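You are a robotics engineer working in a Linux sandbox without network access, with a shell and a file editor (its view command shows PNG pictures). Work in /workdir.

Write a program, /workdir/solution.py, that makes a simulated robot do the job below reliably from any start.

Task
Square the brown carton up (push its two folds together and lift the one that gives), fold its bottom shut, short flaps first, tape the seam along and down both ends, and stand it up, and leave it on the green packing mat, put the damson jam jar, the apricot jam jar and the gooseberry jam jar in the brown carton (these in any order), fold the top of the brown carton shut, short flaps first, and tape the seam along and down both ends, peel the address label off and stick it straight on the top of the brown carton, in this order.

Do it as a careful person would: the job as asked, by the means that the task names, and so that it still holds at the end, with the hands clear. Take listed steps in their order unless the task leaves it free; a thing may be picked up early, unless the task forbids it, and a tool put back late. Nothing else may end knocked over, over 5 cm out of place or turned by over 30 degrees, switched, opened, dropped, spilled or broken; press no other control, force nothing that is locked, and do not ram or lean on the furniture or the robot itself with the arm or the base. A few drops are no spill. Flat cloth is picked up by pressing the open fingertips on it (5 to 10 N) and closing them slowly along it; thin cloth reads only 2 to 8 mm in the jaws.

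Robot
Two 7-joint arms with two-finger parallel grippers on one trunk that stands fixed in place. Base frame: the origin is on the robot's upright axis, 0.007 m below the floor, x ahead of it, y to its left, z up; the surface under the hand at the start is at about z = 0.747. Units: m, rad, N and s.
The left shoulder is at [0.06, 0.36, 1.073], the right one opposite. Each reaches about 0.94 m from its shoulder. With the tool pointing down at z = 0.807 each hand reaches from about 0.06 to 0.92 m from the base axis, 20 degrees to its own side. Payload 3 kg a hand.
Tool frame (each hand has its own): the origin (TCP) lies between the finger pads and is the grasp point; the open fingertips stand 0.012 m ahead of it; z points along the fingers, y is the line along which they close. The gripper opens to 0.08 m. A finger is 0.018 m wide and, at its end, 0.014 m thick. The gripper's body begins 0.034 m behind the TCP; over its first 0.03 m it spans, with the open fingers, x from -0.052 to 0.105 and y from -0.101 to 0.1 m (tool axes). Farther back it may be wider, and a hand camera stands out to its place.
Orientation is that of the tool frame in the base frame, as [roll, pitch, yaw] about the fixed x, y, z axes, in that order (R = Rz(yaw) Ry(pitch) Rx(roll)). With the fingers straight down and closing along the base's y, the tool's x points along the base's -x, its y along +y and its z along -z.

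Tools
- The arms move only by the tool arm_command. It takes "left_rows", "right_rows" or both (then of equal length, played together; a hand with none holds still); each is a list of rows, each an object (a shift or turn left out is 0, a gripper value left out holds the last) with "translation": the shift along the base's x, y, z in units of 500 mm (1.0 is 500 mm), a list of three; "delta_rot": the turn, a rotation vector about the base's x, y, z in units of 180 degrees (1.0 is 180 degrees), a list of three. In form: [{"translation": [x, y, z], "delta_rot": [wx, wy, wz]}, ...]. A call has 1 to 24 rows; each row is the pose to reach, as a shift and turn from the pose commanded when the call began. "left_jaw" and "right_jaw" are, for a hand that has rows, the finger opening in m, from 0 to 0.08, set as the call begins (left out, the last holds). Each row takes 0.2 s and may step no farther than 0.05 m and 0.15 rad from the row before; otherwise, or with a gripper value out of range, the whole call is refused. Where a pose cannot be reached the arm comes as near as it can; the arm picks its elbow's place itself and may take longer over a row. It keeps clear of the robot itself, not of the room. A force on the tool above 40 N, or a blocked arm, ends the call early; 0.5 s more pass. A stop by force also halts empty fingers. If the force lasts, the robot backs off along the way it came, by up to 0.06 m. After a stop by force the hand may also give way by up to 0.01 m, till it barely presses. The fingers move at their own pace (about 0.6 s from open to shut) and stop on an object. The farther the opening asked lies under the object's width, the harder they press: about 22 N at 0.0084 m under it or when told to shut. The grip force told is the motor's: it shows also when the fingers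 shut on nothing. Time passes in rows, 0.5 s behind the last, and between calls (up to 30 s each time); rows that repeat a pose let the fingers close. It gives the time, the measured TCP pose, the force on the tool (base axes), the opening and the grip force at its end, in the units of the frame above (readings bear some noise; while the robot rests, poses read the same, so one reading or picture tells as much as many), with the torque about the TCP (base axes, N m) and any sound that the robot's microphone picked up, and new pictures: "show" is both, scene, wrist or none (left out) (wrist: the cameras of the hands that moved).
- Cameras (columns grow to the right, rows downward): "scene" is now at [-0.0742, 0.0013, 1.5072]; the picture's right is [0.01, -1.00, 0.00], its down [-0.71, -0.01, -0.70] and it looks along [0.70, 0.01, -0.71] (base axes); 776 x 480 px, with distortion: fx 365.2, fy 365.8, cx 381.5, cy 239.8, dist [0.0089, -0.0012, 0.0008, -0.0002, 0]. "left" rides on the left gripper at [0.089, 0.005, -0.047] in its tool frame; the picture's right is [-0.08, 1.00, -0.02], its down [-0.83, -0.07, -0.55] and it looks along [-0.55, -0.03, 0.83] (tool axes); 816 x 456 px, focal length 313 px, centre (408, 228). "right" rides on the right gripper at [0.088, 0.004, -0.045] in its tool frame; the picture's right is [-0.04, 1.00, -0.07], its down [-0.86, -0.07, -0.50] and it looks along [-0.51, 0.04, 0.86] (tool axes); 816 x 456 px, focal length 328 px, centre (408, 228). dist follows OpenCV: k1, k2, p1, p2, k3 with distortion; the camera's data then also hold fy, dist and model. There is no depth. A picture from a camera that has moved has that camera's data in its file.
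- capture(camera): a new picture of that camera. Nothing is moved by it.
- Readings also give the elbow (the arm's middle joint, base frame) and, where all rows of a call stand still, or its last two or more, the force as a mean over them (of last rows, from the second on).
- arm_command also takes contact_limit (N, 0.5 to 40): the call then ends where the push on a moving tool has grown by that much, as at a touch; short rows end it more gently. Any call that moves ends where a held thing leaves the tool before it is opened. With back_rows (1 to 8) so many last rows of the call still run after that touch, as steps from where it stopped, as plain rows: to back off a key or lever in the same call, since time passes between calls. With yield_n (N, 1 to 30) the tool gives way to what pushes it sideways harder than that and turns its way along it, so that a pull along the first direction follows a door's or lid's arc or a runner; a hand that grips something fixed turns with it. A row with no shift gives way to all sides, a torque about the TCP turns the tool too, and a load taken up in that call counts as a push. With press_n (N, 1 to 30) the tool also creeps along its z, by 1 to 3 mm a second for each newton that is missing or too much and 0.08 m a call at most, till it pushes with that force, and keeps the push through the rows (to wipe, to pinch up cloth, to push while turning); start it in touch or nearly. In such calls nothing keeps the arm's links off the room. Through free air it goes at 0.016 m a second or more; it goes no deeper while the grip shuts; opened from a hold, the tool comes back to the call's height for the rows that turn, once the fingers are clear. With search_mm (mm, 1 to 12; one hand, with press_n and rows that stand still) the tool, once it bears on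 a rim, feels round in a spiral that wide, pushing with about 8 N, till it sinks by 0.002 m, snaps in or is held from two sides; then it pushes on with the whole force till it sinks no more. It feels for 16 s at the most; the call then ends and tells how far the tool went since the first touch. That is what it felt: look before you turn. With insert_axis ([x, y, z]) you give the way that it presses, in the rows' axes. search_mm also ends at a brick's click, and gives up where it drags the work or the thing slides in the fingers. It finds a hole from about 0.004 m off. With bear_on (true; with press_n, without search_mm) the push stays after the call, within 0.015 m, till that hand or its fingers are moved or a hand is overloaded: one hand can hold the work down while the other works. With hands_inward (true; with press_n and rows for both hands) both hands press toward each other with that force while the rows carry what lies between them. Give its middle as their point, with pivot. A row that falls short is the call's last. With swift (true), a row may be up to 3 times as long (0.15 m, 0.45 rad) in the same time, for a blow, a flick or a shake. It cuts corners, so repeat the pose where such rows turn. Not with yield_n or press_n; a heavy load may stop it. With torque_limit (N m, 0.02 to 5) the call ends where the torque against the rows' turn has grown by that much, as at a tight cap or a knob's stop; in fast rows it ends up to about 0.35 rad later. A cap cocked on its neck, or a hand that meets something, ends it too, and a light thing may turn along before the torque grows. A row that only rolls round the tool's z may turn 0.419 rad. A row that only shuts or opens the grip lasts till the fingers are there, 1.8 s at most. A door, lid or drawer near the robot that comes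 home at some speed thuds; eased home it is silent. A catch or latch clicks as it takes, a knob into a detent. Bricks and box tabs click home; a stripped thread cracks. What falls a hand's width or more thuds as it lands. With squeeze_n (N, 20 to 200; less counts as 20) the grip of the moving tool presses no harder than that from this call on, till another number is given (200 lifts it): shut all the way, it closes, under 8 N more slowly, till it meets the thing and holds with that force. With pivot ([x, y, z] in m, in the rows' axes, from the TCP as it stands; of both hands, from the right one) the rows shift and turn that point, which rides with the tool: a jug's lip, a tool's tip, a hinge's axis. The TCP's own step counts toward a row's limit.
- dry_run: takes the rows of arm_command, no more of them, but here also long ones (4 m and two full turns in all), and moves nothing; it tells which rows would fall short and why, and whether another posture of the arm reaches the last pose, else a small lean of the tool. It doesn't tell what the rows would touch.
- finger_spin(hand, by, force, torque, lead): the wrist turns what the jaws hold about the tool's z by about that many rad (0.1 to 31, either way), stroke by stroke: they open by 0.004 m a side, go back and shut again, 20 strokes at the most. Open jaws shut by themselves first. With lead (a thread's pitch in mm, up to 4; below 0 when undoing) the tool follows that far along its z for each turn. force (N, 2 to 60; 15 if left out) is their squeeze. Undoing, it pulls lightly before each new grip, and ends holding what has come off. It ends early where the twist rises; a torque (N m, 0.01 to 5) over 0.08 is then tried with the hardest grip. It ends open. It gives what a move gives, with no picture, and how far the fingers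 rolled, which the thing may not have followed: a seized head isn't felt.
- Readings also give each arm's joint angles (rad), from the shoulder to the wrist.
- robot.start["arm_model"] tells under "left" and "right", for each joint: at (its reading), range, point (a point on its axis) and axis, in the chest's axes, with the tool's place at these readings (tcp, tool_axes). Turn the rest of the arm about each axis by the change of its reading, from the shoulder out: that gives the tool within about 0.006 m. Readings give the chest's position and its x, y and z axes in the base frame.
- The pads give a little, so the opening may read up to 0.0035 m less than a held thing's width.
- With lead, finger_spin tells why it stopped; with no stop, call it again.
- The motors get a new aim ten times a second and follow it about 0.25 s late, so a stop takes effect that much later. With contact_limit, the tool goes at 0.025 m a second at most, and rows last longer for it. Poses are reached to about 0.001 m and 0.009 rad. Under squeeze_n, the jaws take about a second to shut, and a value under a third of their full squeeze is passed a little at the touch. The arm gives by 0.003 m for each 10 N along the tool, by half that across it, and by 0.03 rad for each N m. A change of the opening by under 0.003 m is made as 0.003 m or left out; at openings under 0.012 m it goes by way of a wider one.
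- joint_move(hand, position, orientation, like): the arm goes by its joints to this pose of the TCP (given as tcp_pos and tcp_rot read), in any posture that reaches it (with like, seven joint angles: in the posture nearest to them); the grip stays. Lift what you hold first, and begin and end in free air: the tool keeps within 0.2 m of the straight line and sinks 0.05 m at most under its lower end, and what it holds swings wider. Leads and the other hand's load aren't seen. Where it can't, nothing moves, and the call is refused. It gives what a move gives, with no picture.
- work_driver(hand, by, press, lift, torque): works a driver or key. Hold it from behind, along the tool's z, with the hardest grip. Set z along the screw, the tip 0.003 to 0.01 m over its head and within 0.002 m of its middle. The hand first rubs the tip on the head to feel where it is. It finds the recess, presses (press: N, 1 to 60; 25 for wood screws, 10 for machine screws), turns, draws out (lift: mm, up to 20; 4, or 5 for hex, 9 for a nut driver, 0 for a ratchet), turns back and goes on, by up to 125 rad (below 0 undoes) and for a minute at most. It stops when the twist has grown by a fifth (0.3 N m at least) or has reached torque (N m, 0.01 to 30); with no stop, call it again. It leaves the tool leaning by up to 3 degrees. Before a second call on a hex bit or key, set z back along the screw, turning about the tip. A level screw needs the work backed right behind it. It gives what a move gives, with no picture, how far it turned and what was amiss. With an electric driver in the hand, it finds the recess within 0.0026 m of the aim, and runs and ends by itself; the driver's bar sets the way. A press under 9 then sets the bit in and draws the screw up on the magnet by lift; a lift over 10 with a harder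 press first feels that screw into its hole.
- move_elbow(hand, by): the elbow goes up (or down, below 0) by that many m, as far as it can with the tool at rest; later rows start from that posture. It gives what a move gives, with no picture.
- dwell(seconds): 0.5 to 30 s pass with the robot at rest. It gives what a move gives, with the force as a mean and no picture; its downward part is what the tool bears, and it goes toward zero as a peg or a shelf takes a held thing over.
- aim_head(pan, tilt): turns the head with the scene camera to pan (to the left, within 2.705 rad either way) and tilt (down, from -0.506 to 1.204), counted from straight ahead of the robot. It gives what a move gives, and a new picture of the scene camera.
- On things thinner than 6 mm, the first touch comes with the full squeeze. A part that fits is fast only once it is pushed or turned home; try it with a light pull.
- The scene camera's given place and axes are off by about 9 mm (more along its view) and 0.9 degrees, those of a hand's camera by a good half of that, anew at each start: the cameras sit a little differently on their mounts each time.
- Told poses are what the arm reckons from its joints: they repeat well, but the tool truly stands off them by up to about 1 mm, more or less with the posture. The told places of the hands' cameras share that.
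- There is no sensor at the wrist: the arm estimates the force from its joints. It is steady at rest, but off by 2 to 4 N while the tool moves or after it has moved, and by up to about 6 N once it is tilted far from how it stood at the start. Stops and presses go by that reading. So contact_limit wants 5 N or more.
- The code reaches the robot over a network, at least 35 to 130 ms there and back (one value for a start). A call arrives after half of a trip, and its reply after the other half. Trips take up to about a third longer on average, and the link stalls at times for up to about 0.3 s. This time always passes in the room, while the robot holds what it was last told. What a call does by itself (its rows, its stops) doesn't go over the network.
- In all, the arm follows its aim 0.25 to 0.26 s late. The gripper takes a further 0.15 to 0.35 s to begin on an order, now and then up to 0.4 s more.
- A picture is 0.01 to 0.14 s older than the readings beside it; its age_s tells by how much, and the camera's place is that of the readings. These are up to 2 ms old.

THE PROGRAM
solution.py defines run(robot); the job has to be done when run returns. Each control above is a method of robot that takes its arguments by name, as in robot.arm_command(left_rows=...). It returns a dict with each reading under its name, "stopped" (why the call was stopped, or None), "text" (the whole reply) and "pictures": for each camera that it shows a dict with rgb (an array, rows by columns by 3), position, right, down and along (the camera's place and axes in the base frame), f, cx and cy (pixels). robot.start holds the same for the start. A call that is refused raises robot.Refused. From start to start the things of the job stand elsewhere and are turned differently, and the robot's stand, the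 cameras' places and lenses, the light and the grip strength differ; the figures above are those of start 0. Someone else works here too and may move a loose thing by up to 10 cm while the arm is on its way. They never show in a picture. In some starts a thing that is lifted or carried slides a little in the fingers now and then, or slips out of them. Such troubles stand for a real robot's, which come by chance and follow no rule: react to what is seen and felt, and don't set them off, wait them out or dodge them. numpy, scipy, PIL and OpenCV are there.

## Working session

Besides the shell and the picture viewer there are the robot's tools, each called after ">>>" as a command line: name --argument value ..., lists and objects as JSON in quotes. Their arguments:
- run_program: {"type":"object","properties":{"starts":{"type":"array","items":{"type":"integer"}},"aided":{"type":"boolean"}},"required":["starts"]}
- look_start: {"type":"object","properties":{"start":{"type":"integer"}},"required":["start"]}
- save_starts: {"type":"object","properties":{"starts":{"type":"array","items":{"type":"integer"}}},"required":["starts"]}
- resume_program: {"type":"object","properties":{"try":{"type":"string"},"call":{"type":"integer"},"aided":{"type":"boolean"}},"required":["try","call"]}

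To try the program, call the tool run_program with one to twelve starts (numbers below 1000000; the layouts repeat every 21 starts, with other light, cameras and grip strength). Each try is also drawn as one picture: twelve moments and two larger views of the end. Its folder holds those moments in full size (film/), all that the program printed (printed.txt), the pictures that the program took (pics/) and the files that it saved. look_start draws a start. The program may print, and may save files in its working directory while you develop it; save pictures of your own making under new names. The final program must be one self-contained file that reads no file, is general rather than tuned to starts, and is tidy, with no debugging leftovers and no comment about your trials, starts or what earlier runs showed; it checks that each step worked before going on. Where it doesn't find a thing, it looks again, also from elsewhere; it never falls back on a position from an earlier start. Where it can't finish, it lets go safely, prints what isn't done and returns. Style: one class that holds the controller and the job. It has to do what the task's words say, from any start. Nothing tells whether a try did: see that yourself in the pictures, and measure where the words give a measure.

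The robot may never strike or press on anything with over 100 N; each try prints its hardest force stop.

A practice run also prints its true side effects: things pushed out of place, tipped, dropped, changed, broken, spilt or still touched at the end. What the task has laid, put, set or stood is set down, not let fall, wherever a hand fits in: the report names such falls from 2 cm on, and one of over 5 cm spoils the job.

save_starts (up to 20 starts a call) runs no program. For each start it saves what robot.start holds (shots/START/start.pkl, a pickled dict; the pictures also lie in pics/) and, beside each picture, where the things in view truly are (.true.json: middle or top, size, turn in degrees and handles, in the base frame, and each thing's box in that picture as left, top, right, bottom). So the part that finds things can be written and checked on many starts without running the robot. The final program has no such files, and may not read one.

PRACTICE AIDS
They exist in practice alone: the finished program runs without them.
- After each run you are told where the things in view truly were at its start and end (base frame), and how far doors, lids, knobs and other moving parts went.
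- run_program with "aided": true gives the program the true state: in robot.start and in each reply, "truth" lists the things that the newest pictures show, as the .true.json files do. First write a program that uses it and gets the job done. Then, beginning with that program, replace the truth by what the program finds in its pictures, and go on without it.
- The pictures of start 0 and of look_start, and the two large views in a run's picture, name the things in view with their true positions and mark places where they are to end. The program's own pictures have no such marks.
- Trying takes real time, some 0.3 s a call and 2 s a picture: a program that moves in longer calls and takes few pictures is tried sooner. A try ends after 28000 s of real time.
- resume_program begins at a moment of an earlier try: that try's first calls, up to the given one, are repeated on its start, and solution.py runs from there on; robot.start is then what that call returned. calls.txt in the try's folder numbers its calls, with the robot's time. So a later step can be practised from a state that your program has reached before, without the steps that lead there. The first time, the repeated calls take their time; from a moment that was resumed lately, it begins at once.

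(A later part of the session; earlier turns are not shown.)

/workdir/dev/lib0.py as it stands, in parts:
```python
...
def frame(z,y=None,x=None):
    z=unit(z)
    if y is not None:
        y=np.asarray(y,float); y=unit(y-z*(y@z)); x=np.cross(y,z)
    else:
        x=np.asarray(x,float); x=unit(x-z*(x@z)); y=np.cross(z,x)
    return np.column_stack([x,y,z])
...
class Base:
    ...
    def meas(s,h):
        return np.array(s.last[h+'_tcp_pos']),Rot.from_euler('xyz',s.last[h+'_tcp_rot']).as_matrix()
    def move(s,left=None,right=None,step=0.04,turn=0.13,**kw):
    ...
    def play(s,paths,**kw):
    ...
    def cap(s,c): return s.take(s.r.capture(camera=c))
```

```bash
cd /workdir/runs/003_start4; ls . pics film; cat calls.txt | cut -c1-200; head -c 4000 printed.txt
```

```text
.:
calls.txt
film
film.png
pics
printed.txt
solution.py

film:
00_0s.png
01_0s.png
02_5s.png
03_5s.png
04_5s.png
05_11s.png
06_11s.png
07_16s.png
08_16s.png
09_16s.png
10_19s.png
11_19s.png

pics:
000_left.json
000_left.png
000_right.json
000_right.png
000_scene.json
000_scene.png
002_right.json
002_right.png
005_right.json
005_right.png
007_right.json
007_right.png
009_left.json
009_left.png
012_left.json
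012_left.png
014_left.json
014_left.png
016_left.json
016_left.png
019_left.json
019_left.png
021_left.json
021_left.png
023_left.json
023_left.png
1 3.8 s arm_command
2 3.9 s capture
3 5.1 s arm_command
4 5.2 s capture
5 7.9 s arm_command
6 7.9 s capture
7 9.3 s arm_command
8 9.4 s capture
9 11.0 s arm_command
10 11.1 s capture
11 12.2 s arm_command
12 12.4 s capture
13 15.0 s arm_command
14 15.1 s capture
15 16.3 s arm_command
16 16.4 s capture
17 17.9 s arm_command
18 17.9 s capture
19 18.7 s arm_command
20 18.8 s capture
['Refused', 'start']
dict_keys(['stopped', 'text', 't', 'left_tcp_pos', 'left_tcp_rot', 'left_wrist_force', 'left_moment', 'left_grip_width', 'left_gripper_force', 'left_joint angles', 'left_elbow', 'right_tcp_pos', 'right_tcp_rot', 'right_wrist_force', 'right_moment', 'right_grip_width', 'right_gripper_force', 'right_joint angles', 'right_elbow', 'chest position', 'chest axes', 'head pan, tilt', 'truth', 'pictures', 'arm_model'])
<class 'list'>
right [ 0.7516 -0.43    0.9496] t: 3.8
left_tcp_pos: [0.6416, 0.2492, 1.0062]
left_tcp_rot: [-3.141, 0.0, -3.141]
left_wrist_force: [0.2, 0.0, -0.2]
left_moment: [0.1, 0.06, -0.07]
left_grip_width: 0.0799
left_gripper_force: 0.1
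left_joint angles: [0.115, 0.197, 0.077, 1.988, -0.019, 0.956, 0.201]
left_elbow: [0.201, 0.337, 1.367]
right_tcp_pos: [0.7511, -0.4308, 0.9503]
right_tcp_rot: [3.122, -0.286, 3.082]
right_wrist_force: [0.1, -1.3, -1.0]
right_moment: [0.41, -0.07, 0.27]
right_grip_width: 0.0799
right_gripper_force: 0.2
right_joint angles: [-0.25, 0.796, 0.229, 1.162, -0.145, 1.487, 0.03]
right_elbow: [0.338, -0.4119, 1.2369]
right joints allow a turn about the tool's z of: [2.269, -3.84]
chest position: [0.0001, -0.0, 1.073]
chest axes: [[1.0, 0.0, 0.0], [0.0, 1.0, 0.0], [0.0, 0.0, 1.0]]
head pan, tilt: [-0.028, 0.737]
dict_keys(['stopped', 'text', 'taken', 'truth', 'pictures']) taken
{'name': 'red tape gun', 'centre': [0.786, -0.381, 0.772], 'size': [0.307, 0.125, 0.058], 'yaw': -49.0, 'tilt': 0, 'foot_top_z': [0.743, 0.801], 'handles': [[0.711, -0.321, 0.772]]}
right [ 0.8703 -0.46    0.8783] t: 5.1
left_tcp_pos: [0.6418, 0.2494, 1.0062]
left_tcp_rot: [-3.141, 0.0, -3.141]
left_wrist_force: [1.2, 0.6, 0.2]
left_moment: [-0.01, 0.1, -0.07]
left_grip_width: 0.0799
left_gripper_force: 0.1
left_joint angles: [0.115, 0.197, 0.077, 1.988, -0.019, 0.956, 0.201]
left_elbow: [0.201, 0.337, 1.367]
right_tcp_pos: [0.7963, -0.4421, 0.9234]
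right_tcp_rot: [3.121, -0.29, 3.082]
right_wrist_force: [-1.1, 0.0, 0.0]
right_moment: [0.12, -0.3, 0.07]
right_grip_width: 0.0799
right_gripper_force: 0.0
right_joint angles: [-0.164, 1.218, 0.187, 0.464, -0.161, 1.756, -0.017]
right_elbow: [0.3828, -0.398, 1.1059]
right hand out of reach, approached as far as the arm can: row 2 (row 2: the arm is stretched; short by 0.018 m and 0.0 rad)
right joints allow a turn about the tool's z of: [2.094, -3.665]
chest position: [0.0003, -0.0, 1.073]
chest axes: [[1.0, 0.0001, -0.0002], [-0.0001, 1.0, 0.0], [0.0002, 0.0, 1.0]]
head pan, tilt: [-0.028, 0.737]
dict_keys(['stopped', 'text', 'taken', 'truth', 'pictures']) taken
right [ 0.746  -0.43    1.0244] t: 7.9
left_tcp_pos: [0.6417, 0.2493, 1.0062]
left_tcp_rot: [-3.141, 0.0, -3.141]
left_wrist_force: [-0.5, 0.7, 0.1]
left_moment: [-0.13, 0.04, -0.13]
left_grip_width: 0.0799
left_gripper_force: 0.0
left_joint angles: [0.115, 0.197, 0.077, 1.986, -0.019, 0.956, 0.201]
left_elbow: [0.201, 0.337, 1.367]
right_tcp_pos: [0.6722, -0.4108, 1.0689]
right_tcp_rot: [3.124, -0.349, 3.082]
right_wrist_force: [-0.3, -0.7, -0.4]
right_moment: [0.11, -0.08, 0.16]
right_grip_width: 0.0799
right_gripper_force: 0.0
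right_joint angles: [-0.38, 0.471, 0.382, 1.408, -0.134, 1.642, 0.07]
right_elbow: [0.2681, -0.4102, 1.32]
right joints allow a turn about the tool's z of: [2.094, -4.189]
chest position: [0.0, -0.0, 1.073]
chest axes: [[1.0, 0.0, 0.0001], [0.0, 1.0, 0.0], [-0.0001, 0.0, 1.0]]
head pan, tilt: [-0.028, 0.737]
dict_keys(['stopped', 'text', 'taken', 'truth', 'pictures']) taken
left [0.68   0.2735 0.9206] t: 9.3
left_tcp_pos: [0.6798, 0.2739, 0.9201]
left_tcp_rot: [3.089, -0.187, -3.139]
left_wrist_force: [-1.0, 0.7, -1.0]
left_moment: [0.01, -0.07, -0.09]
left_grip_width: 0.0799
left_gripper_force: 0.0
left_joint angles: [0.101, 0.504, 0.049, 1.726, -0.054, 1.105, 0.173]
left_elbow: [0.2831, 0.333, 1.3099]
right_tcp_pos: [0.6723, -0.4109, 1.0688]
right_tcp_rot: [3.122, -0.349, 3.082]
right_wrist_force: [-0.1, -0.6, 0.0]
right_moment: [0.12, -0.05, 0.26]
right_grip_width:
```

View /workdir/runs/003_start4/film.png

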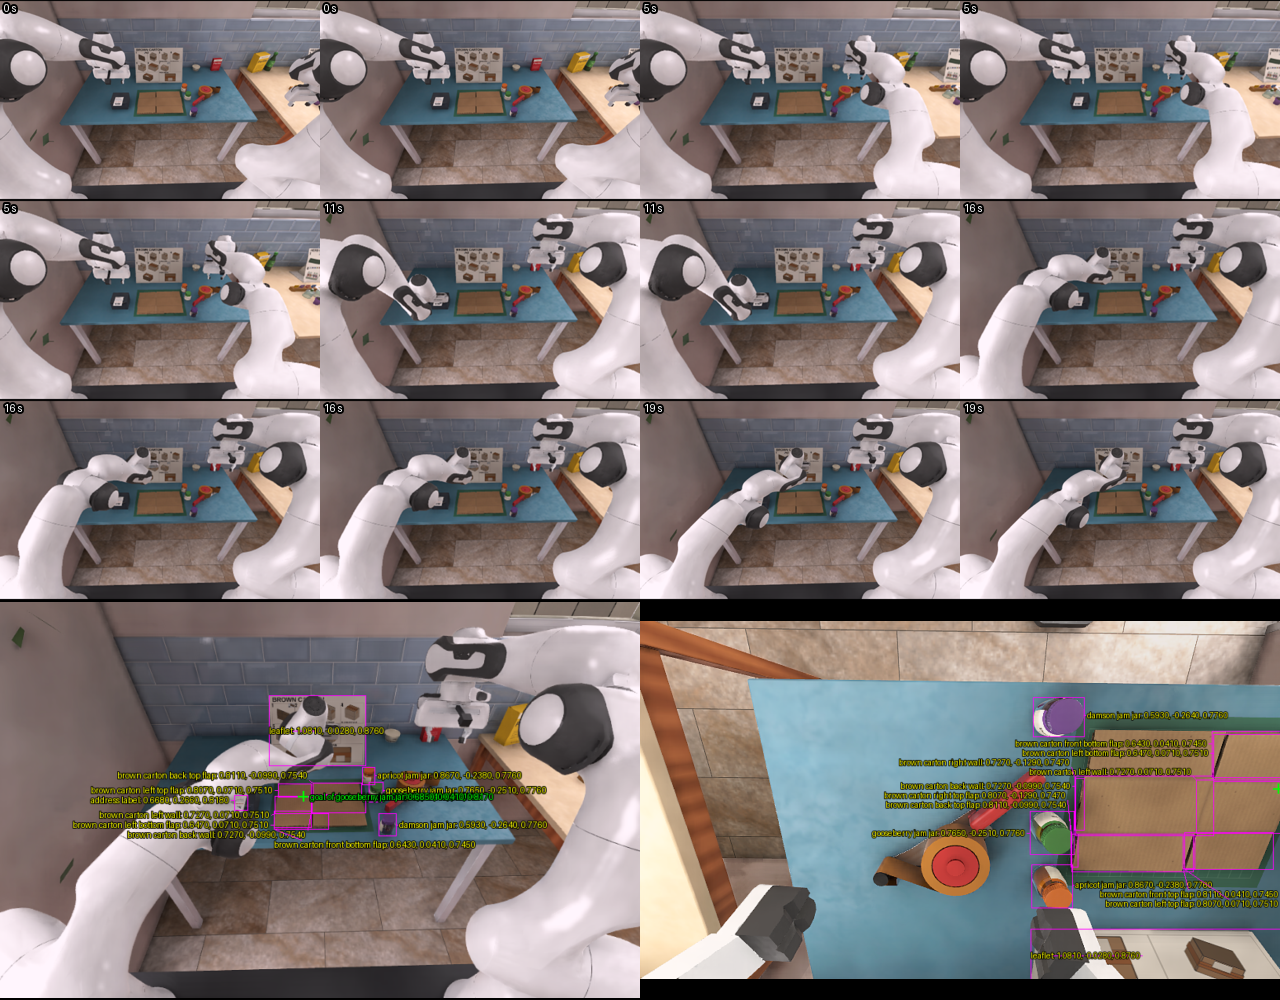

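```bash
cd /workdir; cat > dev/mont.py <<'EOF'
import sys,cv2,numpy as np,glob
# usage: mont.py out cols scale files...   (file may have suffix :r to rotate by 180, or :x0,y0,x1,y1 crop)
out,cols,sc=sys.argv[1],int(sys.argv[2]),float(sys.argv[3])
ims=[]
for f in sys.argv[4:]:
    p=f.split(':')
    for g in sorted(glob.glob(p[0])):
        im=cv2.imread(g)
        for o in p[1:]:
            if o=='r': im=im[::-1,::-1].copy()
            else:
                x0,y0,x1,y1=map(int,o.split(',')); im=im[y0:y1,x0:x1]
        im=cv2.resize(im,None,fx=sc,fy=sc,interpolation=cv2.INTER_CUBIC if sc>1 else cv2.INTER_AREA)
        cv2.putText(im,g.split('/')[-1][:-4],(3,14),0,0.45,(0,255,255),1)
        ims.append(im)
h=max(i.shape[0] for i in ims); w=max(i.shape[1] for i in ims)
rows=(len(ims)+cols-1)//cols
M=np.zeros((rows*h,cols*w,3),np.uint8)
for k,i in enumerate(ims): M[k//cols*h:k//cols*h+i.shape[0],k%cols*w:k%cols*w+i.shape[1]]=i
cv2.imwrite('/workdir/pics/'+out+'.png',M); print(M.shape)
EOF
P=runs/003_start4/pics; python3 dev/mont.py m 2 1 $P/016_left.png:r $P/019_left.png:r $P/021_left.png:r $P/023_left.png:r;  python3 dev/mont.py m2 2 1 $P/002_right.png $P/005_right.png $P/009_left.png $P/012_left.png:r; grep -n -E "reach|_tcp_pos|^left |^right \[|joint angles" runs/003_start4/printed.txt | cut -c1-200 | sed -n 12,70p
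```

```text
(912, 1632, 3)
(912, 1632, 3)
44:right hand out of reach, approached as far as the arm can: row 2 (row 2: the arm is stretched; short by 0.018 m and 0.0 rad)
50:right [ 0.746  -0.43    1.0244] t: 7.9
51:left_tcp_pos: [0.6417, 0.2493, 1.0062]
57:left_joint angles: [0.115, 0.197, 0.077, 1.986, -0.019, 0.956, 0.201]
59:right_tcp_pos: [0.6722, -0.4108, 1.0689]
65:right_joint angles: [-0.38, 0.471, 0.382, 1.408, -0.134, 1.642, 0.07]
72:left [0.68   0.2735 0.9206] t: 9.3
73:left_tcp_pos: [0.6798, 0.2739, 0.9201]
79:left_joint angles: [0.101, 0.504, 0.049, 1.726, -0.054, 1.105, 0.173]
81:right_tcp_pos: [0.6723, -0.4109, 1.0688]
87:right_joint angles: [-0.382, 0.471, 0.382, 1.41, -0.134, 1.641, 0.07]
89:left joints allow a turn about the tool's z of: [4.363, -2.443]
94:left [0.5997 0.2735 0.8784] t: 11.0
95:left_tcp_pos: [0.5999, 0.2738, 0.8785]
101:left_joint angles: [0.471, 0.281, -0.387, 2.454, -0.644, -0.007, 0.78]
103:right_tcp_pos: [0.6722, -0.4099, 1.0688]
109:right_joint angles: [-0.38, 0.471, 0.382, 1.41, -0.134, 1.641, 0.072]
111:left joints allow a turn about the tool's z of: [4.887, -2.793]
116:left [0.5997 0.2735 0.9984] t: 12.2
117:left_tcp_pos: [0.5994, 0.2736, 0.999]
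123:left_joint angles: [0.361, -0.037, -0.218, 2.463, -0.393, 0.311, 0.506]
125:right_tcp_pos: [0.6722, -0.4103, 1.0687]
131:right_joint angles: [-0.38, 0.471, 0.382, 1.41, -0.134, 1.641, 0.072]
133:left joints allow a turn about the tool's z of: [4.189, -1.571]
138:left [0.8386 0.0035 0.9645] t: 15.0
139:left_tcp_pos: [0.8384, 0.0026, 0.9659]
145:left_joint angles: [0.539, 0.918, -0.122, 1.115, -0.375, 0.635, 0.764]
147:right_tcp_pos: [0.6719, -0.4102, 1.069]
153:right_joint angles: [-0.38, 0.471, 0.382, 1.41, -0.134, 1.641, 0.07]
155:left joints allow a turn about the tool's z of: [4.538, -1.745]
160:left [0.8951 0.0835 0.9597] t: 16.3
161:left_tcp_pos: [0.8954, 0.0832, 0.9607]
167:left_joint angles: [0.445, 0.981, -0.187, 1.103, -0.415, 0.407, 0.75]
169:right_tcp_pos: [0.672, -0.4106, 1.0689]
175:right_joint angles: [-0.38, 0.471, 0.382, 1.41, -0.134, 1.641, 0.07]
177:left joints allow a turn about the tool's z of: [4.538, -1.745]
182:left [ 0.8951 -0.0765  0.9597] t: 17.9
183:left_tcp_pos: [0.8942, -0.0104, 0.9592]
189:left_joint angles: [0.506, 1.347, -0.175, 0.431, -0.342, 0.747, 0.73]
191:left hand out of reach, approached as far as the arm can: row 3 (row 3: the arm is stretched; short by 0.026 m and 0.0 rad)
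192:right_tcp_pos: [0.672, -0.4106, 1.0687]
198:right_joint angles: [-0.38, 0.471, 0.382, 1.41, -0.134, 1.641, 0.07]
200:left joints allow a turn about the tool's z of: [4.363, -1.396]
205:left [ 0.8996 -0.0265  0.8731] t: 18.7
206:left_tcp_pos: [0.8939, 0.0012, 0.9417]
212:left_joint angles: [0.496, 1.353, -0.178, 0.443, -0.276, 0.77, 0.677]
214:left hand out of reach, approached as far as the arm can: row 1 (row 1: the arm is stretched; short by 0.011 m and 0.035 rad)
215:right_tcp_pos: [0.6721, -0.4107, 1.069]
221:right_joint angles: [-0.38, 0.471, 0.382, 1.408, -0.134, 1.641, 0.07]
223:left joints allow a turn about the tool's z of: [4.363, -1.396]
```

View /workdir/pics/m.png

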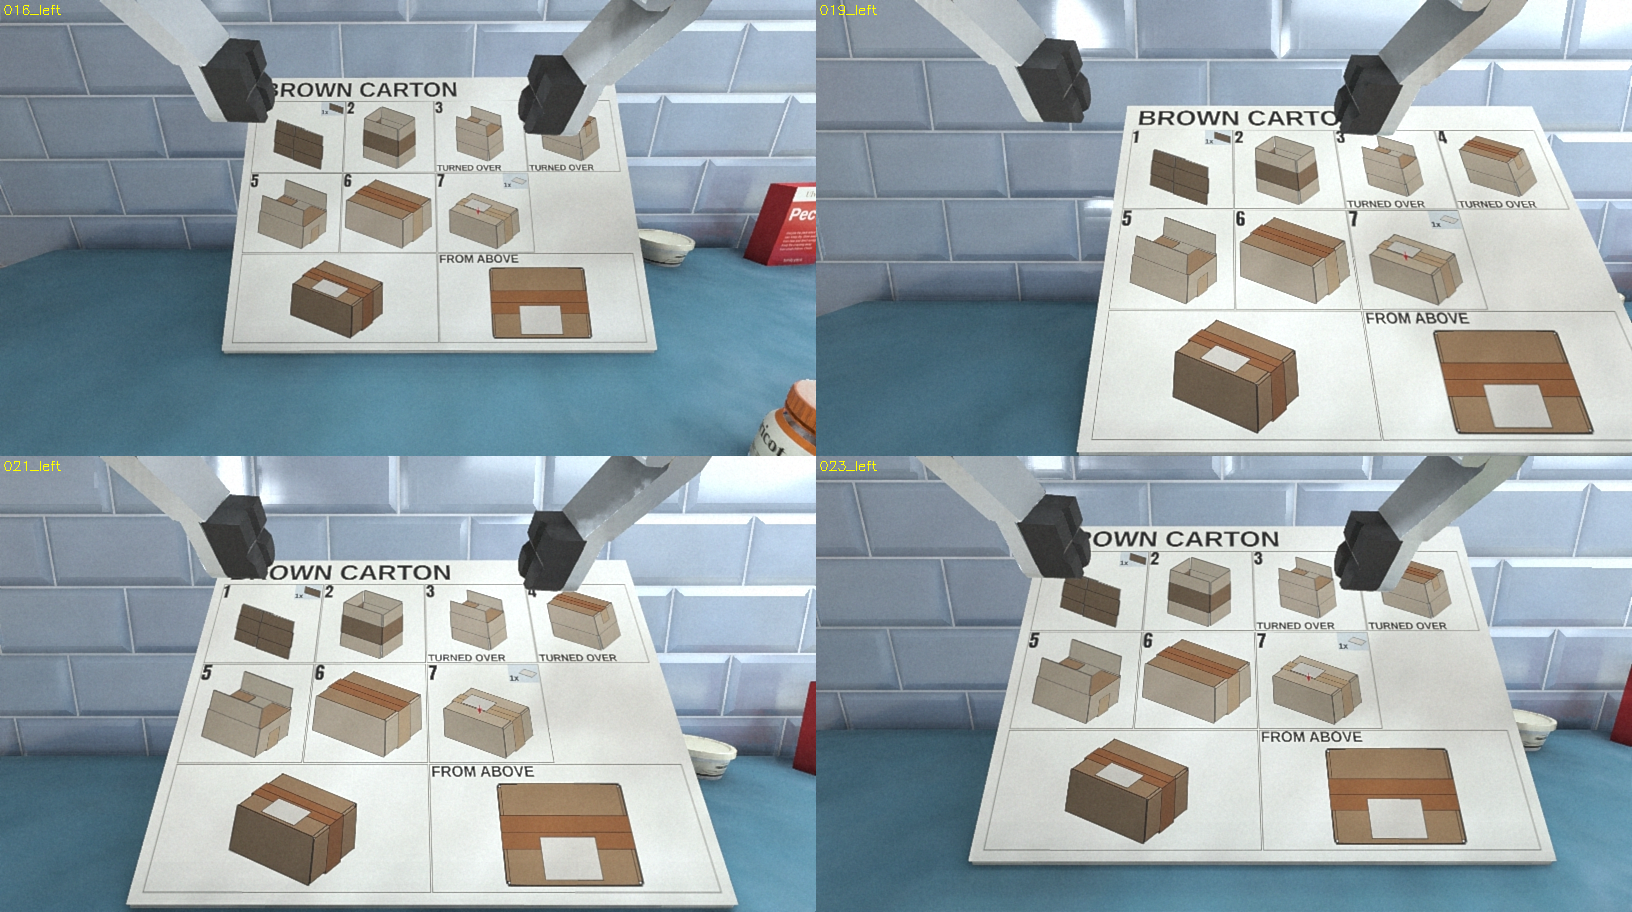

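View /workdir/pics/m2.png

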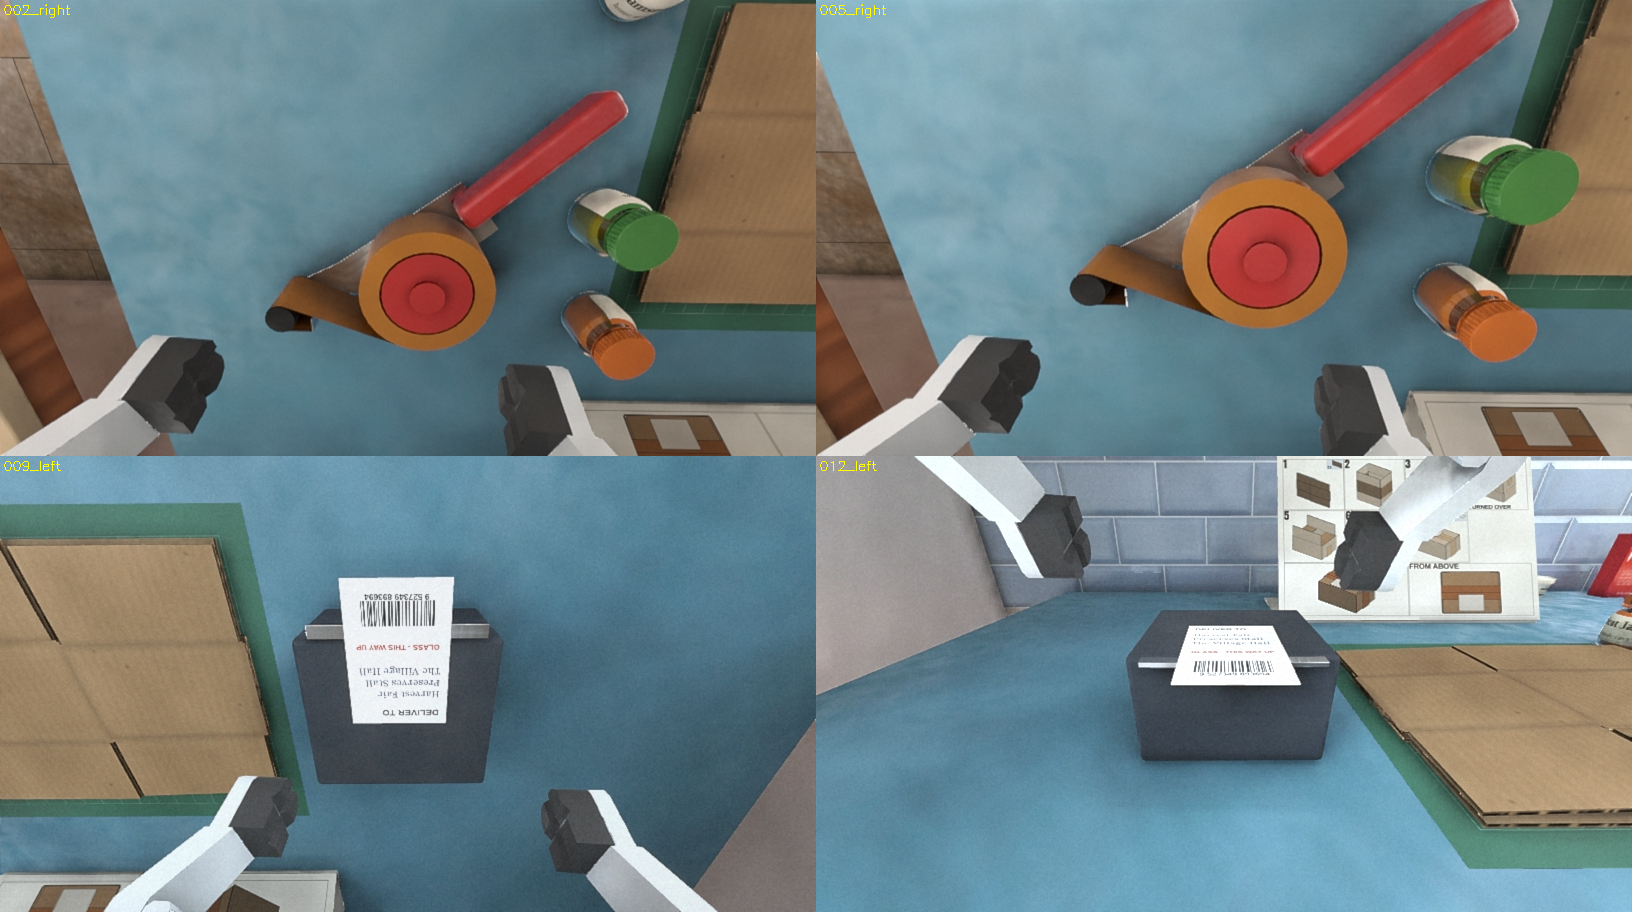

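```bash
cd /workdir; P=runs/003_start4/pics; python3 dev/mont.py m 2 4 $P/005_right.png:230,200,430,340 $P/002_right.png:240,220,440,360 $P/021_left.png:r:440,300,680,450 $P/021_left.png:r:200,300,440,450; python3 - <<'EOF'
import cv2,json,numpy as np
ims=[]
for s in range(26):
    for t in json.load(open(f'/workdir/shots/{s}/pics/000_right.true.json'))['things']:
        if t['name']=='red tape gun' and 'box' in t:
            b=t['box']; print(s,t)
            im=cv2.imread(f'/workdir/shots/{s}/pics/000_right.png')
            im=cv2.copyMakeBorder(im,200,200,200,200,0)
            cx,cy=(b[0]+b[2])//2+200,(b[1]+b[3])//2+200
            ims.append(cv2.resize(im[cy-130:cy+130,cx-180:cx+180],None,fx=1.4,fy=1.4,interpolation=cv2.INTER_CUBIC))
ims=ims[:9]
while len(ims)<9: ims.append(ims[0]*0)
cv2.imwrite('/workdir/pics/m2.png',np.vstack([np.hstack(ims[i*3:i*3+3]) for i in range(3)]))
EOF
```

```text
(1200, 1920, 3)
3 {'name': 'red tape gun', 'centre': [0.736, -0.446, 0.779], 'size': [0.307, 0.125, 0.058], 'yaw': 49.0, 'tilt': 0, 'foot_top_z': [0.75, 0.808], 'handles': [[0.688, -0.528, 0.779]], 'box': [137, 199, 367, 357]}
5 {'name': 'red tape gun', 'centre': [0.74, -0.27, 0.765], 'size': [0.307, 0.125, 0.058], 'yaw': 26.0, 'tilt': 0, 'foot_top_z': [0.736, 0.794], 'handles': [[0.663, -0.326, 0.765]], 'box': [75, 27, 352, 345]}
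6 {'name': 'red tape gun', 'centre': [0.815, -0.411, 0.77], 'size': [0.307, 0.125, 0.058], 'yaw': 39.0, 'tilt': 0, 'foot_top_z': [0.741, 0.799], 'handles': [[0.753, -0.483, 0.77]], 'box': [195, 244, 365, 404]}
7 {'name': 'red tape gun', 'centre': [0.886, -0.352, 0.775], 'size': [0.307, 0.125, 0.058], 'yaw': 56.0, 'tilt': 0, 'foot_top_z': [0.746, 0.804], 'handles': [[0.848, -0.44, 0.775]], 'box': [264, 257, 441, 365]}
9 {'name': 'red tape gun', 'centre': [0.715, -0.501, 0.767], 'size': [0.307, 0.125, 0.058], 'yaw': 58.0, 'tilt': 0, 'foot_top_z': [0.738, 0.796], 'handles': [[0.68, -0.59, 0.767]], 'box': [104, 229, 333, 354]}
10 {'name': 'red tape gun', 'centre': [0.723, -0.586, 0.77], 'size': [0.307, 0.125, 0.058], 'yaw': 36.0, 'tilt': 0, 'foot_top_z': [0.741, 0.799], 'handles': [[0.658, -0.655, 0.77]], 'box': [55, 150, 297, 333]}
11 {'name': 'red tape gun', 'centre': [0.765, -0.396, 0.766], 'size': [0.307, 0.125, 0.058], 'yaw': 0.0, 'tilt': 0, 'foot_top_z': [0.737, 0.795], 'handles': [[0.671, -0.412, 0.766]], 'box': [238, 157, 354, 368]}
19 {'name': 'red tape gun', 'centre': [0.813, -0.273, 0.774], 'size': [0.307, 0.125, 0.058], 'yaw': 33.0, 'tilt': 0, 'foot_top_z': [0.745, 0.803], 'handles': [[0.744, -0.339, 0.774]], 'box': [215, 242, 389, 417]}
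20 {'name': 'red tape gun', 'centre': [0.701, -0.342, 0.775], 'size': [0.307, 0.125, 0.058], 'yaw': -32.0, 'tilt': 0, 'foot_top_z': [0.746, 0.804], 'handles': [[0.613, -0.307, 0.775]], 'box': [226, 96, 357, 268]}
21 {'name': 'red tape gun', 'centre': [0.828, -0.441, 0.776], 'size': [0.307, 0.125, 0.058], 'yaw': -13.0, 'tilt': 0, 'foot_top_z': [0.747, 0.805], 'handles': [[0.733, -0.438, 0.776]], 'box': [277, 190, 374, 367]}
24 {'name': 'red tape gun', 'centre': [0.736, -0.446, 0.779], 'size': [0.307, 0.125, 0.058], 'yaw': 49.0, 'tilt': 0, 'foot_top_z': [0.75, 0.808], 'handles': [[0.688, -0.528, 0.779]], 'box': [44, 130, 319, 333]}
```

View /workdir/pics/m.png

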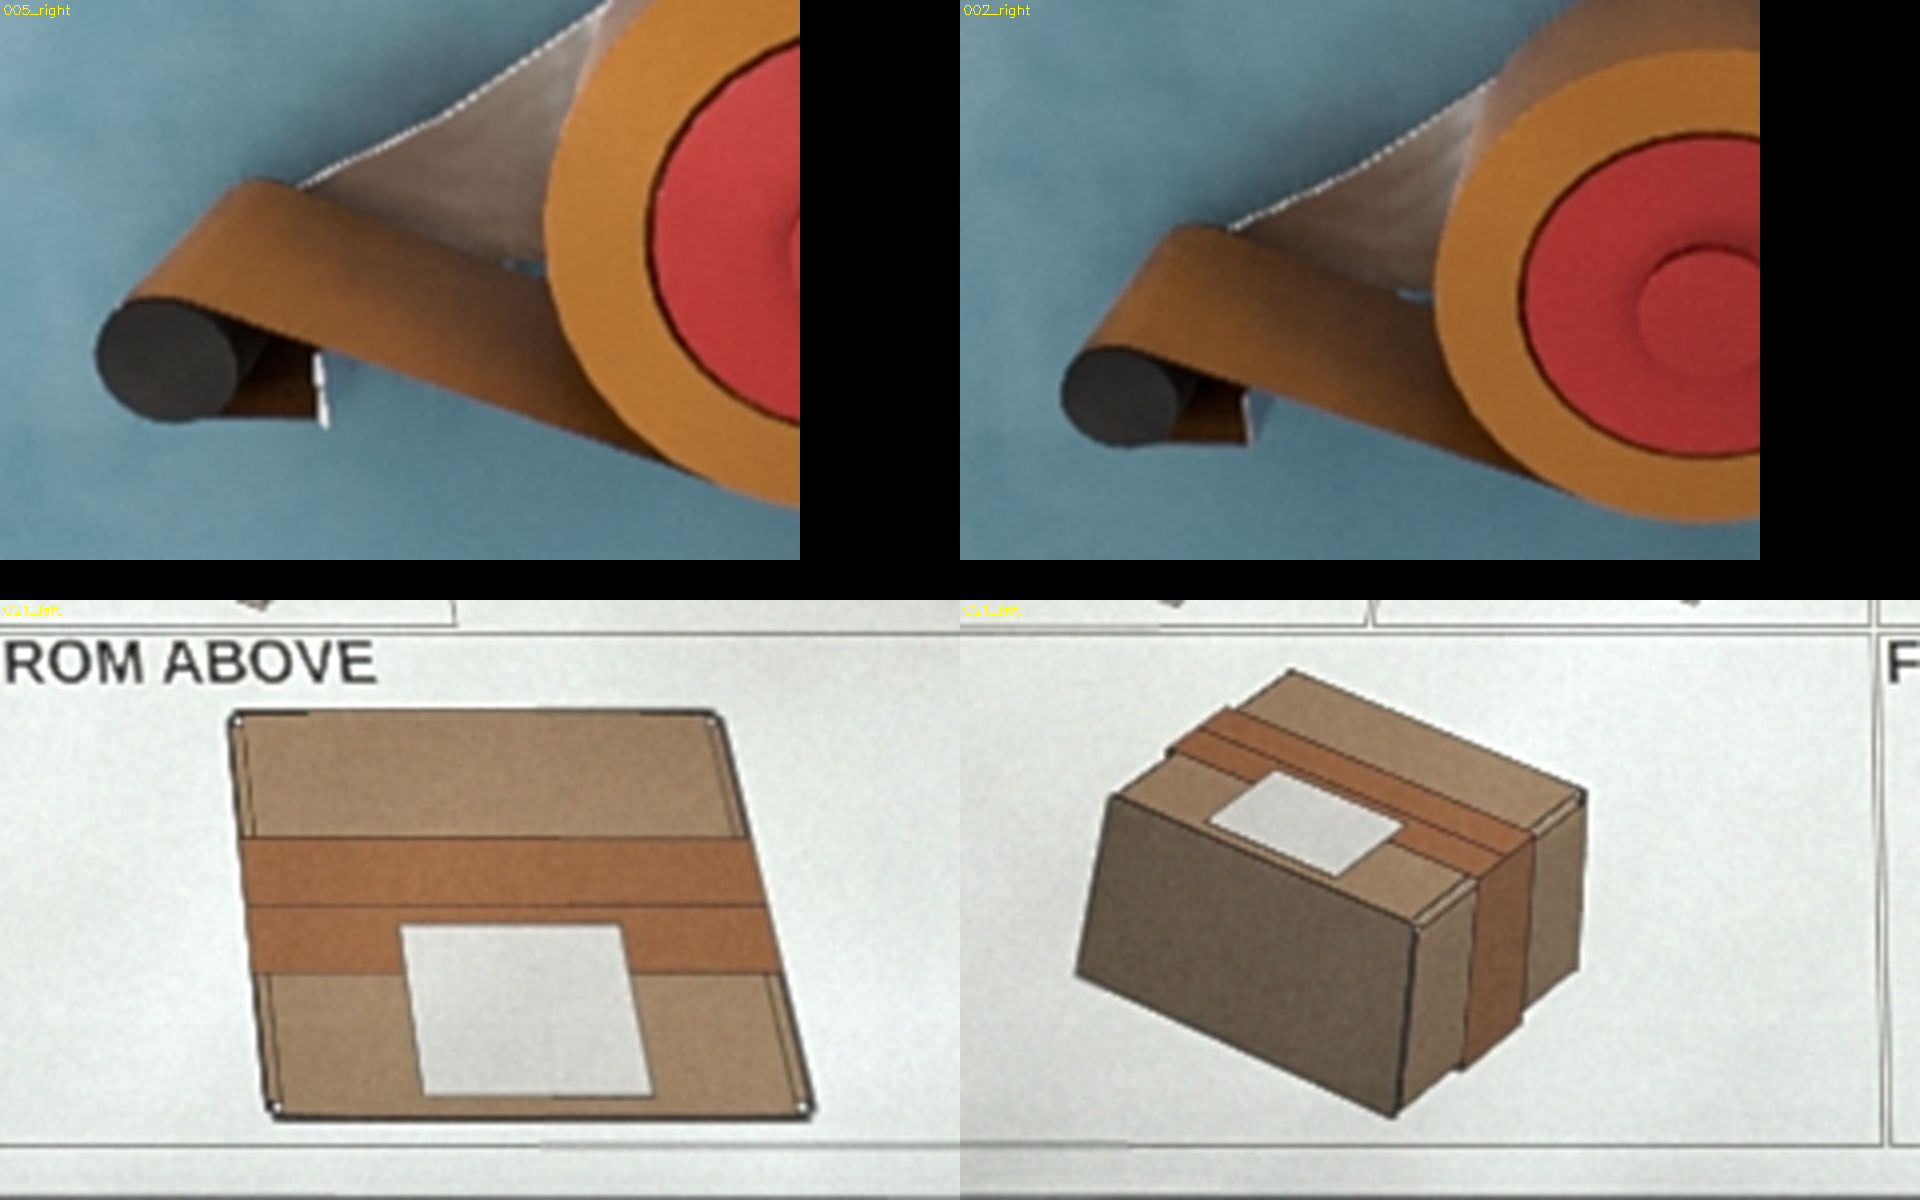

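View /workdir/pics/m2.png

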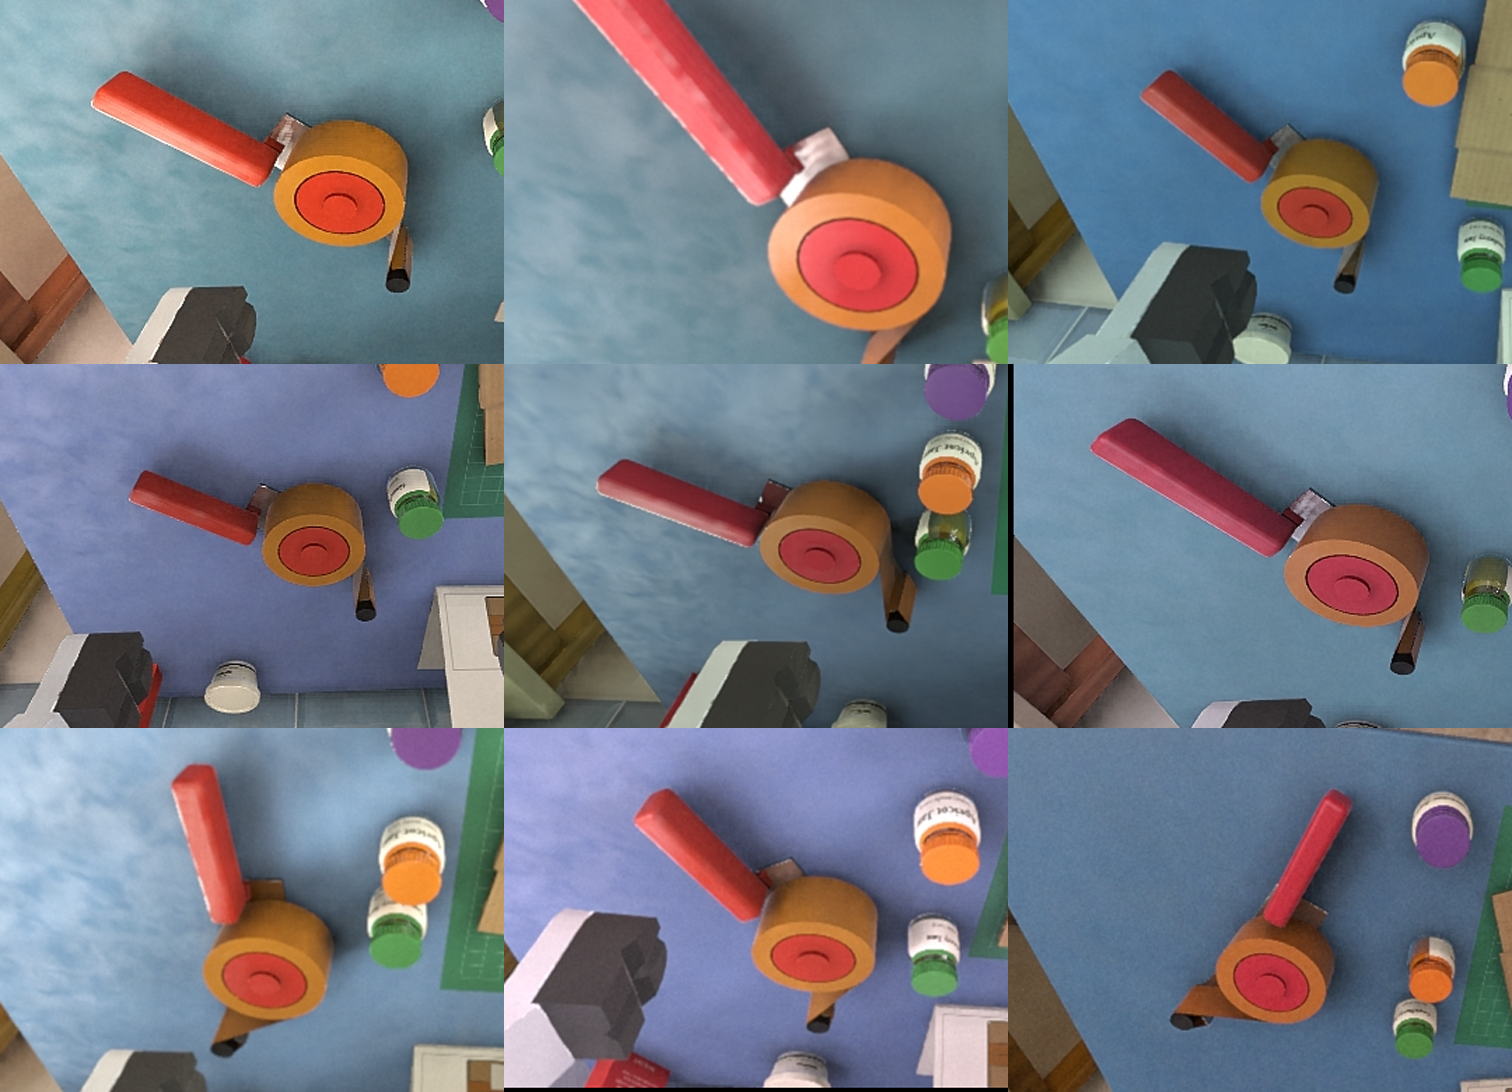

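```bash
cd /workdir; cat >> dev/lib0.py <<'EOF'
    def mount(s,h):
        st=s.r.start; pic=st['pictures'].get(h) or s.cap(h)['pictures'][h]
        p0,R0=s.meas(h) if h not in st['pictures'] else (np.array(st[h+'_tcp_pos']),Rot.from_euler('xyz',st[h+'_tcp_rot']).as_matrix())
        C=R0.T@np.column_stack([pic['right'],pic['down'],pic['along']]); c=R0.T@(pic['position']-p0)
        return c,Rot.from_matrix(C).as_matrix()
    def campose(s,h,pos,tgt,up):
        c,C=s.mount(h)
        W=frame(np.array(tgt)-np.array(pos),y=-np.array(up,float))
        R=W@C.T
        return np.array(pos)-R@c,R
    def hold(s,h,n=3,**kw): return s.play({h:[s.cmd[h]]*n},**kw)
    def jaw(s,h,w,n=1,**kw): return s.play({h:[s.cmd[h]]*n},**{h+'_jaw':w},**kw)
    def rep(s,h,tag=''):
        o=s.last; p,R=s.meas(h)
        extra=[l for l in o['text'].split('\n') if not l.startswith(('t:','left_','right_','chest','head pan')) and 'joints allow' not in l]
        print(tag,h[0],'t',o['t'],'p',p,'err',(p-s.cmd[h][0]).round(4),'F',o[h+'_wrist_force'],'M',o[h+'_moment'],'w',o[h+'_grip_width'],o[h+'_gripper_force'],*extra)
    def tr(s,*names):
        for n in names:
            for k,t in s.T.items():
                if n in k: print('   T',{a:b for a,b in t.items() if a not in('box','moves','shut_open')})
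    def ang(s):
        print('   A',{k.replace('brown carton ','').replace(' flap','').replace('bottom','B').replace('top','T'):t['now'] for k,t in sorted(s.T.items()) if 'now' in t}, s.T.get('brown carton inside',{}).get('top'),s.T.get('brown carton inside',{}).get('yaw'))
def down(yaw): return frame(-Z,y=[-np.sin(yaw),np.cos(yaw),0])
def V(*a): return np.array(a,float)
EOF
cat > dev/e2.py <<'EOF'
def run(robot):
    s=Base(robot)
    g=s.T['red tape gun']; yaw=g['yaw']*D; u=V(np.cos(yaw),np.sin(yaw),0)
    H=np.array(g['handles'][0]); G=H+0.04*u
    R=down(yaw)
    s.move(right=(G+[0,0,0.15],R),left=(V(0.55,0.3,1.05),down(0))); s.cap('right')
    s.move(right=(G,R)); s.rep('right')
    s.jaw('right',0.0); s.rep('right')
    s.hold('right'); s.rep('right'); s.cap('right'); s.tr('gun')
    s.move(right=(G+[0,0,0.03],R),step=0.01); s.hold('right'); s.rep('right'); s.cap('right'); s.tr('gun')
    s.move(right=(G+[0,0,0.12],R),step=0.02); s.hold('right'); s.rep('right'); s.cap('right'); s.tr('gun')
    P=V(0.6,-0.22,0.87)
    s.move(right=(P,down(np.pi/2))); s.hold('right'); s.rep('right')
    ro=P+V(0.034,0.195,0)
    s.move(left=s.campose('left',ro+[0,0,0.2],ro+[0.0,0,0],[-1,0,0])); s.rep('left'); s.cap('left'); s.tr('gun')
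    s.move(left=s.campose('left',ro+[0,0,0.11],ro+[0.03,0,0],[-1,0,0])); s.rep('left'); s.cap('left'); s.tr('gun')
    s.move(left=s.campose('left',ro+[-0.08,0.03,0.13],ro+[0.0,0,0],[-1,0,0])); s.rep('left'); s.cap('left'); s.tr('gun')
    s.move(left=s.campose('left',ro+[-0.03,0.02,0.33],ro+[-0.03,-0.1,0],[-1,0,0])); s.rep('left'); s.cap('left'); s.tr('gun')
    s.cap('scene')
EOF
cat dev/lib0.py dev/e2.py > solution.py
```

```text
(no output)
```

>>> run_program --starts '[11]' --aided true

```text
start 11: the program ran to its end; ended at 24 s after 23 calls; force stops 0; side effects: jam gun is still touched; picture: runs/004_start11/film.png
truly, at the start (base frame, m): green packing mat top [0.732, -0.029, 0.737], turned -93.0 degrees; damson jam jar middle [0.572, -0.25, 0.769], turned 46.0 degrees; brown carton inside top [0.654, 0.064, 0.811], turned -99.0 degrees; apricot jam jar middle [0.682, -0.257, 0.769], turned -90.0 degrees; gooseberry jam jar middle [0.752, -0.269, 0.769], turned -86.0 degrees; address label middle [0.678, 0.269, 0.812], turned -93.0 degrees; brown carton right bottom flap middle [0.589, -0.097, 0.742], turned to -0.0 degrees (shut 90.0, open 0.0); label feeder middle [0.717, 0.267, 0.775], turned -93.0 degrees; brown carton back bottom flap middle [0.59, -0.067, 0.748], turned to 0.0 degrees (shut 90.0, open 0.0); brown carton right wall middle [0.668, -0.111, 0.742], turned to 2.0 degrees (shut 90.0, open 0.0); brown carton left bottom flap middle [0.622, 0.1, 0.745], turned to 0.0 degrees (shut 90.0, open 0.0); brown carton back wall middle [0.673, -0.081, 0.748], turned to 178.0 degrees (shut 90.0, open 0.0); brown carton front bottom flap middle [0.613, 0.071, 0.739], turned to 0.0 degrees (shut 90.0, open 0.0);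 brown carton left wall middle [0.701, 0.087, 0.745], turned to 2.0 degrees (shut 90.0, open 0.0); brown carton right top flap middle [0.747, -0.123, 0.742], turned to -0.0 degrees (shut 90.0, open 0.0); red tape gun middle [0.765, -0.396, 0.766], turned 0.0 degrees
truly, at the end (base frame, m): green packing mat top [0.732, -0.029, 0.737], turned -93.0 degrees; damson jam jar middle [0.572, -0.25, 0.769], turned 46.0 degrees; brown carton inside top [0.654, 0.064, 0.811], turned -99.0 degrees; apricot jam jar middle [0.682, -0.257, 0.769], turned -90.0 degrees; gooseberry jam jar middle [0.747, -0.262, 0.769], turned -81.0 degrees; address label middle [0.678, 0.269, 0.812], turned -93.0 degrees; red tape gun middle [0.583, -0.171, 0.845], turned 90.0 degrees; brown carton right bottom flap middle [0.589, -0.097, 0.742], turned to -0.0 degrees (shut 90.0, open 0.0); brown carton back bottom flap middle [0.59, -0.067, 0.748], turned to 0.0 degrees (shut 90.0, open 0.0); brown carton back wall middle [0.673, -0.081, 0.748], turned to 178.0 degrees (shut 90.0, open 0.0); brown carton right top flap middle [0.747, -0.123, 0.742], turned to -0.0 degrees (shut 90.0, open 0.0); brown carton back top flap middle [0.756, -0.094, 0.748], turned to 0.0 degrees (shut 90.0, open 0.0); brown carton front bottom flap middle [0.613, 0.071, 0.739], turned to 0.0 degrees (shut 90.0, open 0.0); brown carton front top flap middle [0.779, 0.044, 0.739], turned to 0.0 degrees (shut 90.0, open 0.0); brown carton left bottom flap middle [0.622, 0.1, 0.745], turned to 0.0 degrees (shut 90.0, open 0.0); brown carton left wall middle [0.701, 0.087, 0.745], turned to 2.0 degrees (shut 90.0, open 0.0)
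truly, parts that move: brown carton right bottom flap turns from 90 (shut) to 0 (open) degrees: -0 at the start, -0 to -0 on the way, -0 at the end; brown carton back bottom flap turns from 90 (shut) to 0 (open) degrees: 0 at the start, 0 to 0 on the way, 0 at the end; brown carton right wall turns from 90 (shut) to 0 (open) degrees: 2 at the start, 2 to 2 on the way, 2 at the end; brown carton left bottom flap turns from 90 (shut) to 0 (open) degrees: 0 at the start, 0 to 0 on the way, 0 at the end; brown carton back wall turns from 90 (shut) to 0 (open) degrees: 178 at the start, 178 to 178 on the way, 178 at the end; brown carton front bottom flap turns from 90 (shut) to 0 (open) degrees: 0 at the start, 0 to 0 on the way, 0 at the end; brown carton left wall turns from 90 (shut) to 0 (open) degrees: 2 at the start, 2 to 2 on the way, 2 at the end; brown carton right top flap turns from 90 (shut) to 0 (open) degrees: -0 at the start, -0 to -0 on the way, -0 at the end
[ 0.7112 -0.4122  0.7655] err [ 0.0002 -0.0002 -0.0005] F [-0.3, 1.5, 0.2] M [-0.12, -0.15, 0.06] w 0.022 20.2
 r t 6.5 p [ 0.7112 -0.4122  0.7654] err [ 0.0002 -0.0002 -0.0006] F [-0.6, 0.8, 0.2] M [0.13, -0.02, 0.15] w 0.022 19.9
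   T {'name': 'red tape gun', 'centre': [0.765, -0.396, 0.766], 'size': [0.307, 0.125, 0.058], 'yaw': 0.0, 'tilt': 0, 'foot_top_z': [0.737, 0.795], 'handles': [[0.671, -0.413, 0.766]]}
 r t 9.1 p [ 0.7108 -0.4125  0.7948] err [-0.0002 -0.0005 -0.0012] F [-2.2, 0.5, -3.6] M [-0.11, -0.26, 0.07] w 0.022 20.0
   T {'name': 'red tape gun', 'centre': [0.764, -0.396, 0.788], 'size': [0.307, 0.125, 0.058], 'yaw': 0.0, 'tilt': 9, 'foot_top_z': [0.736, 0.839], 'handles': [[0.672, -0.413, 0.801]]}
 r t 11.9 p [ 0.7113 -0.4124  0.8854] err [ 0.0003 -0.0004 -0.0006] F [-1.6, 1.8, -4.0] M [-0.16, 0.31, -0.05] w 0.022 20.1
   T {'name': 'red tape gun', 'centre': [0.761, -0.396, 0.862], 'size': [0.307, 0.125, 0.058], 'yaw': 0.0, 'tilt': 25, 'foot_top_z': [0.77, 0.955], 'handles': [[0.677, -0.413, 0.903]]}
 r t 16.3 p [ 0.6001 -0.2208  0.8696] err [ 0.0001 -0.0008 -0.0004] F [-1.6, 0.2, -5.2] M [-0.28, -0.29, 0.07] w 0.022 20.1
 l t 18.8 p [0.6596 0.0238 0.9858] err [-0.017   0.0418  0.0096] F [-1.1, 0.5, -0.3] M [-0.08, -0.04, 0.25] w 0.0799 0.0 left hand out of reach, approached as far as the arm can: row 8 (row 8: the arm is stretched; short by 0.008 m and 0.017 rad)
   T {'name': 'red tape gun', 'centre': [0.583, -0.171, 0.845], 'size': [0.307, 0.125, 0.058], 'yaw': 90.0, 'tilt': 27, 'foot_top_z': [0.75, 0.94], 'handles': [[0.6, -0.255, 0.887]]}
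 l t 20.5 p [0.6821 0.0242 0.9103] err [-0.0177  0.0422  0.0096] F [-1.0, -1.8, 0.4] M [0.15, -0.28, 0.06] w 0.0799 0.2
   T {'name': 'red tape gun', 'centre': [0.583, -0.171, 0.845], 'size': [0.307, 0.125, 0.058], 'yaw': 90.0, 'tilt': 27, 'foot_top_z': [0.75, 0.94], 'handles': [[0.6, -0.255, 0.887]]}
 l t 21.8 p [0.6217 0.0411 0.9505] err [-0.0171  0.0425  0.0091] F [0.1, -0.7, 0.5] M [0.14, -0.27, 0.27] w 0.0799 0.0
   T {'name': 'red tape gun', 'centre': [0.583, -0.171, 0.845], 'size': [0.307, 0.125, 0.058], 'yaw': 90.0, 'tilt': 27, 'foot_top_z': [0.749, 0.94], 'handles': [[0.6, -0.254, 0.887]]}
 l t 23.5 p [0.6299 0.0119 1.1186] err [-0.0167  0.0424  0.0092] F [-1.7, -0.6, -0.6] M [0.0, -0.32, -0.14] w 0.0799 0.0
   T {'name': 'red tape gun', 'centre': [0.583, -0.171, 0.845], 'size': [0.307, 0.125, 0.058], 'yaw': 90.0, 'tilt': 27, 'foot_top_z': [0.75, 0.94], 'handles': [[0.601, -0.255, 0.887]]}
```

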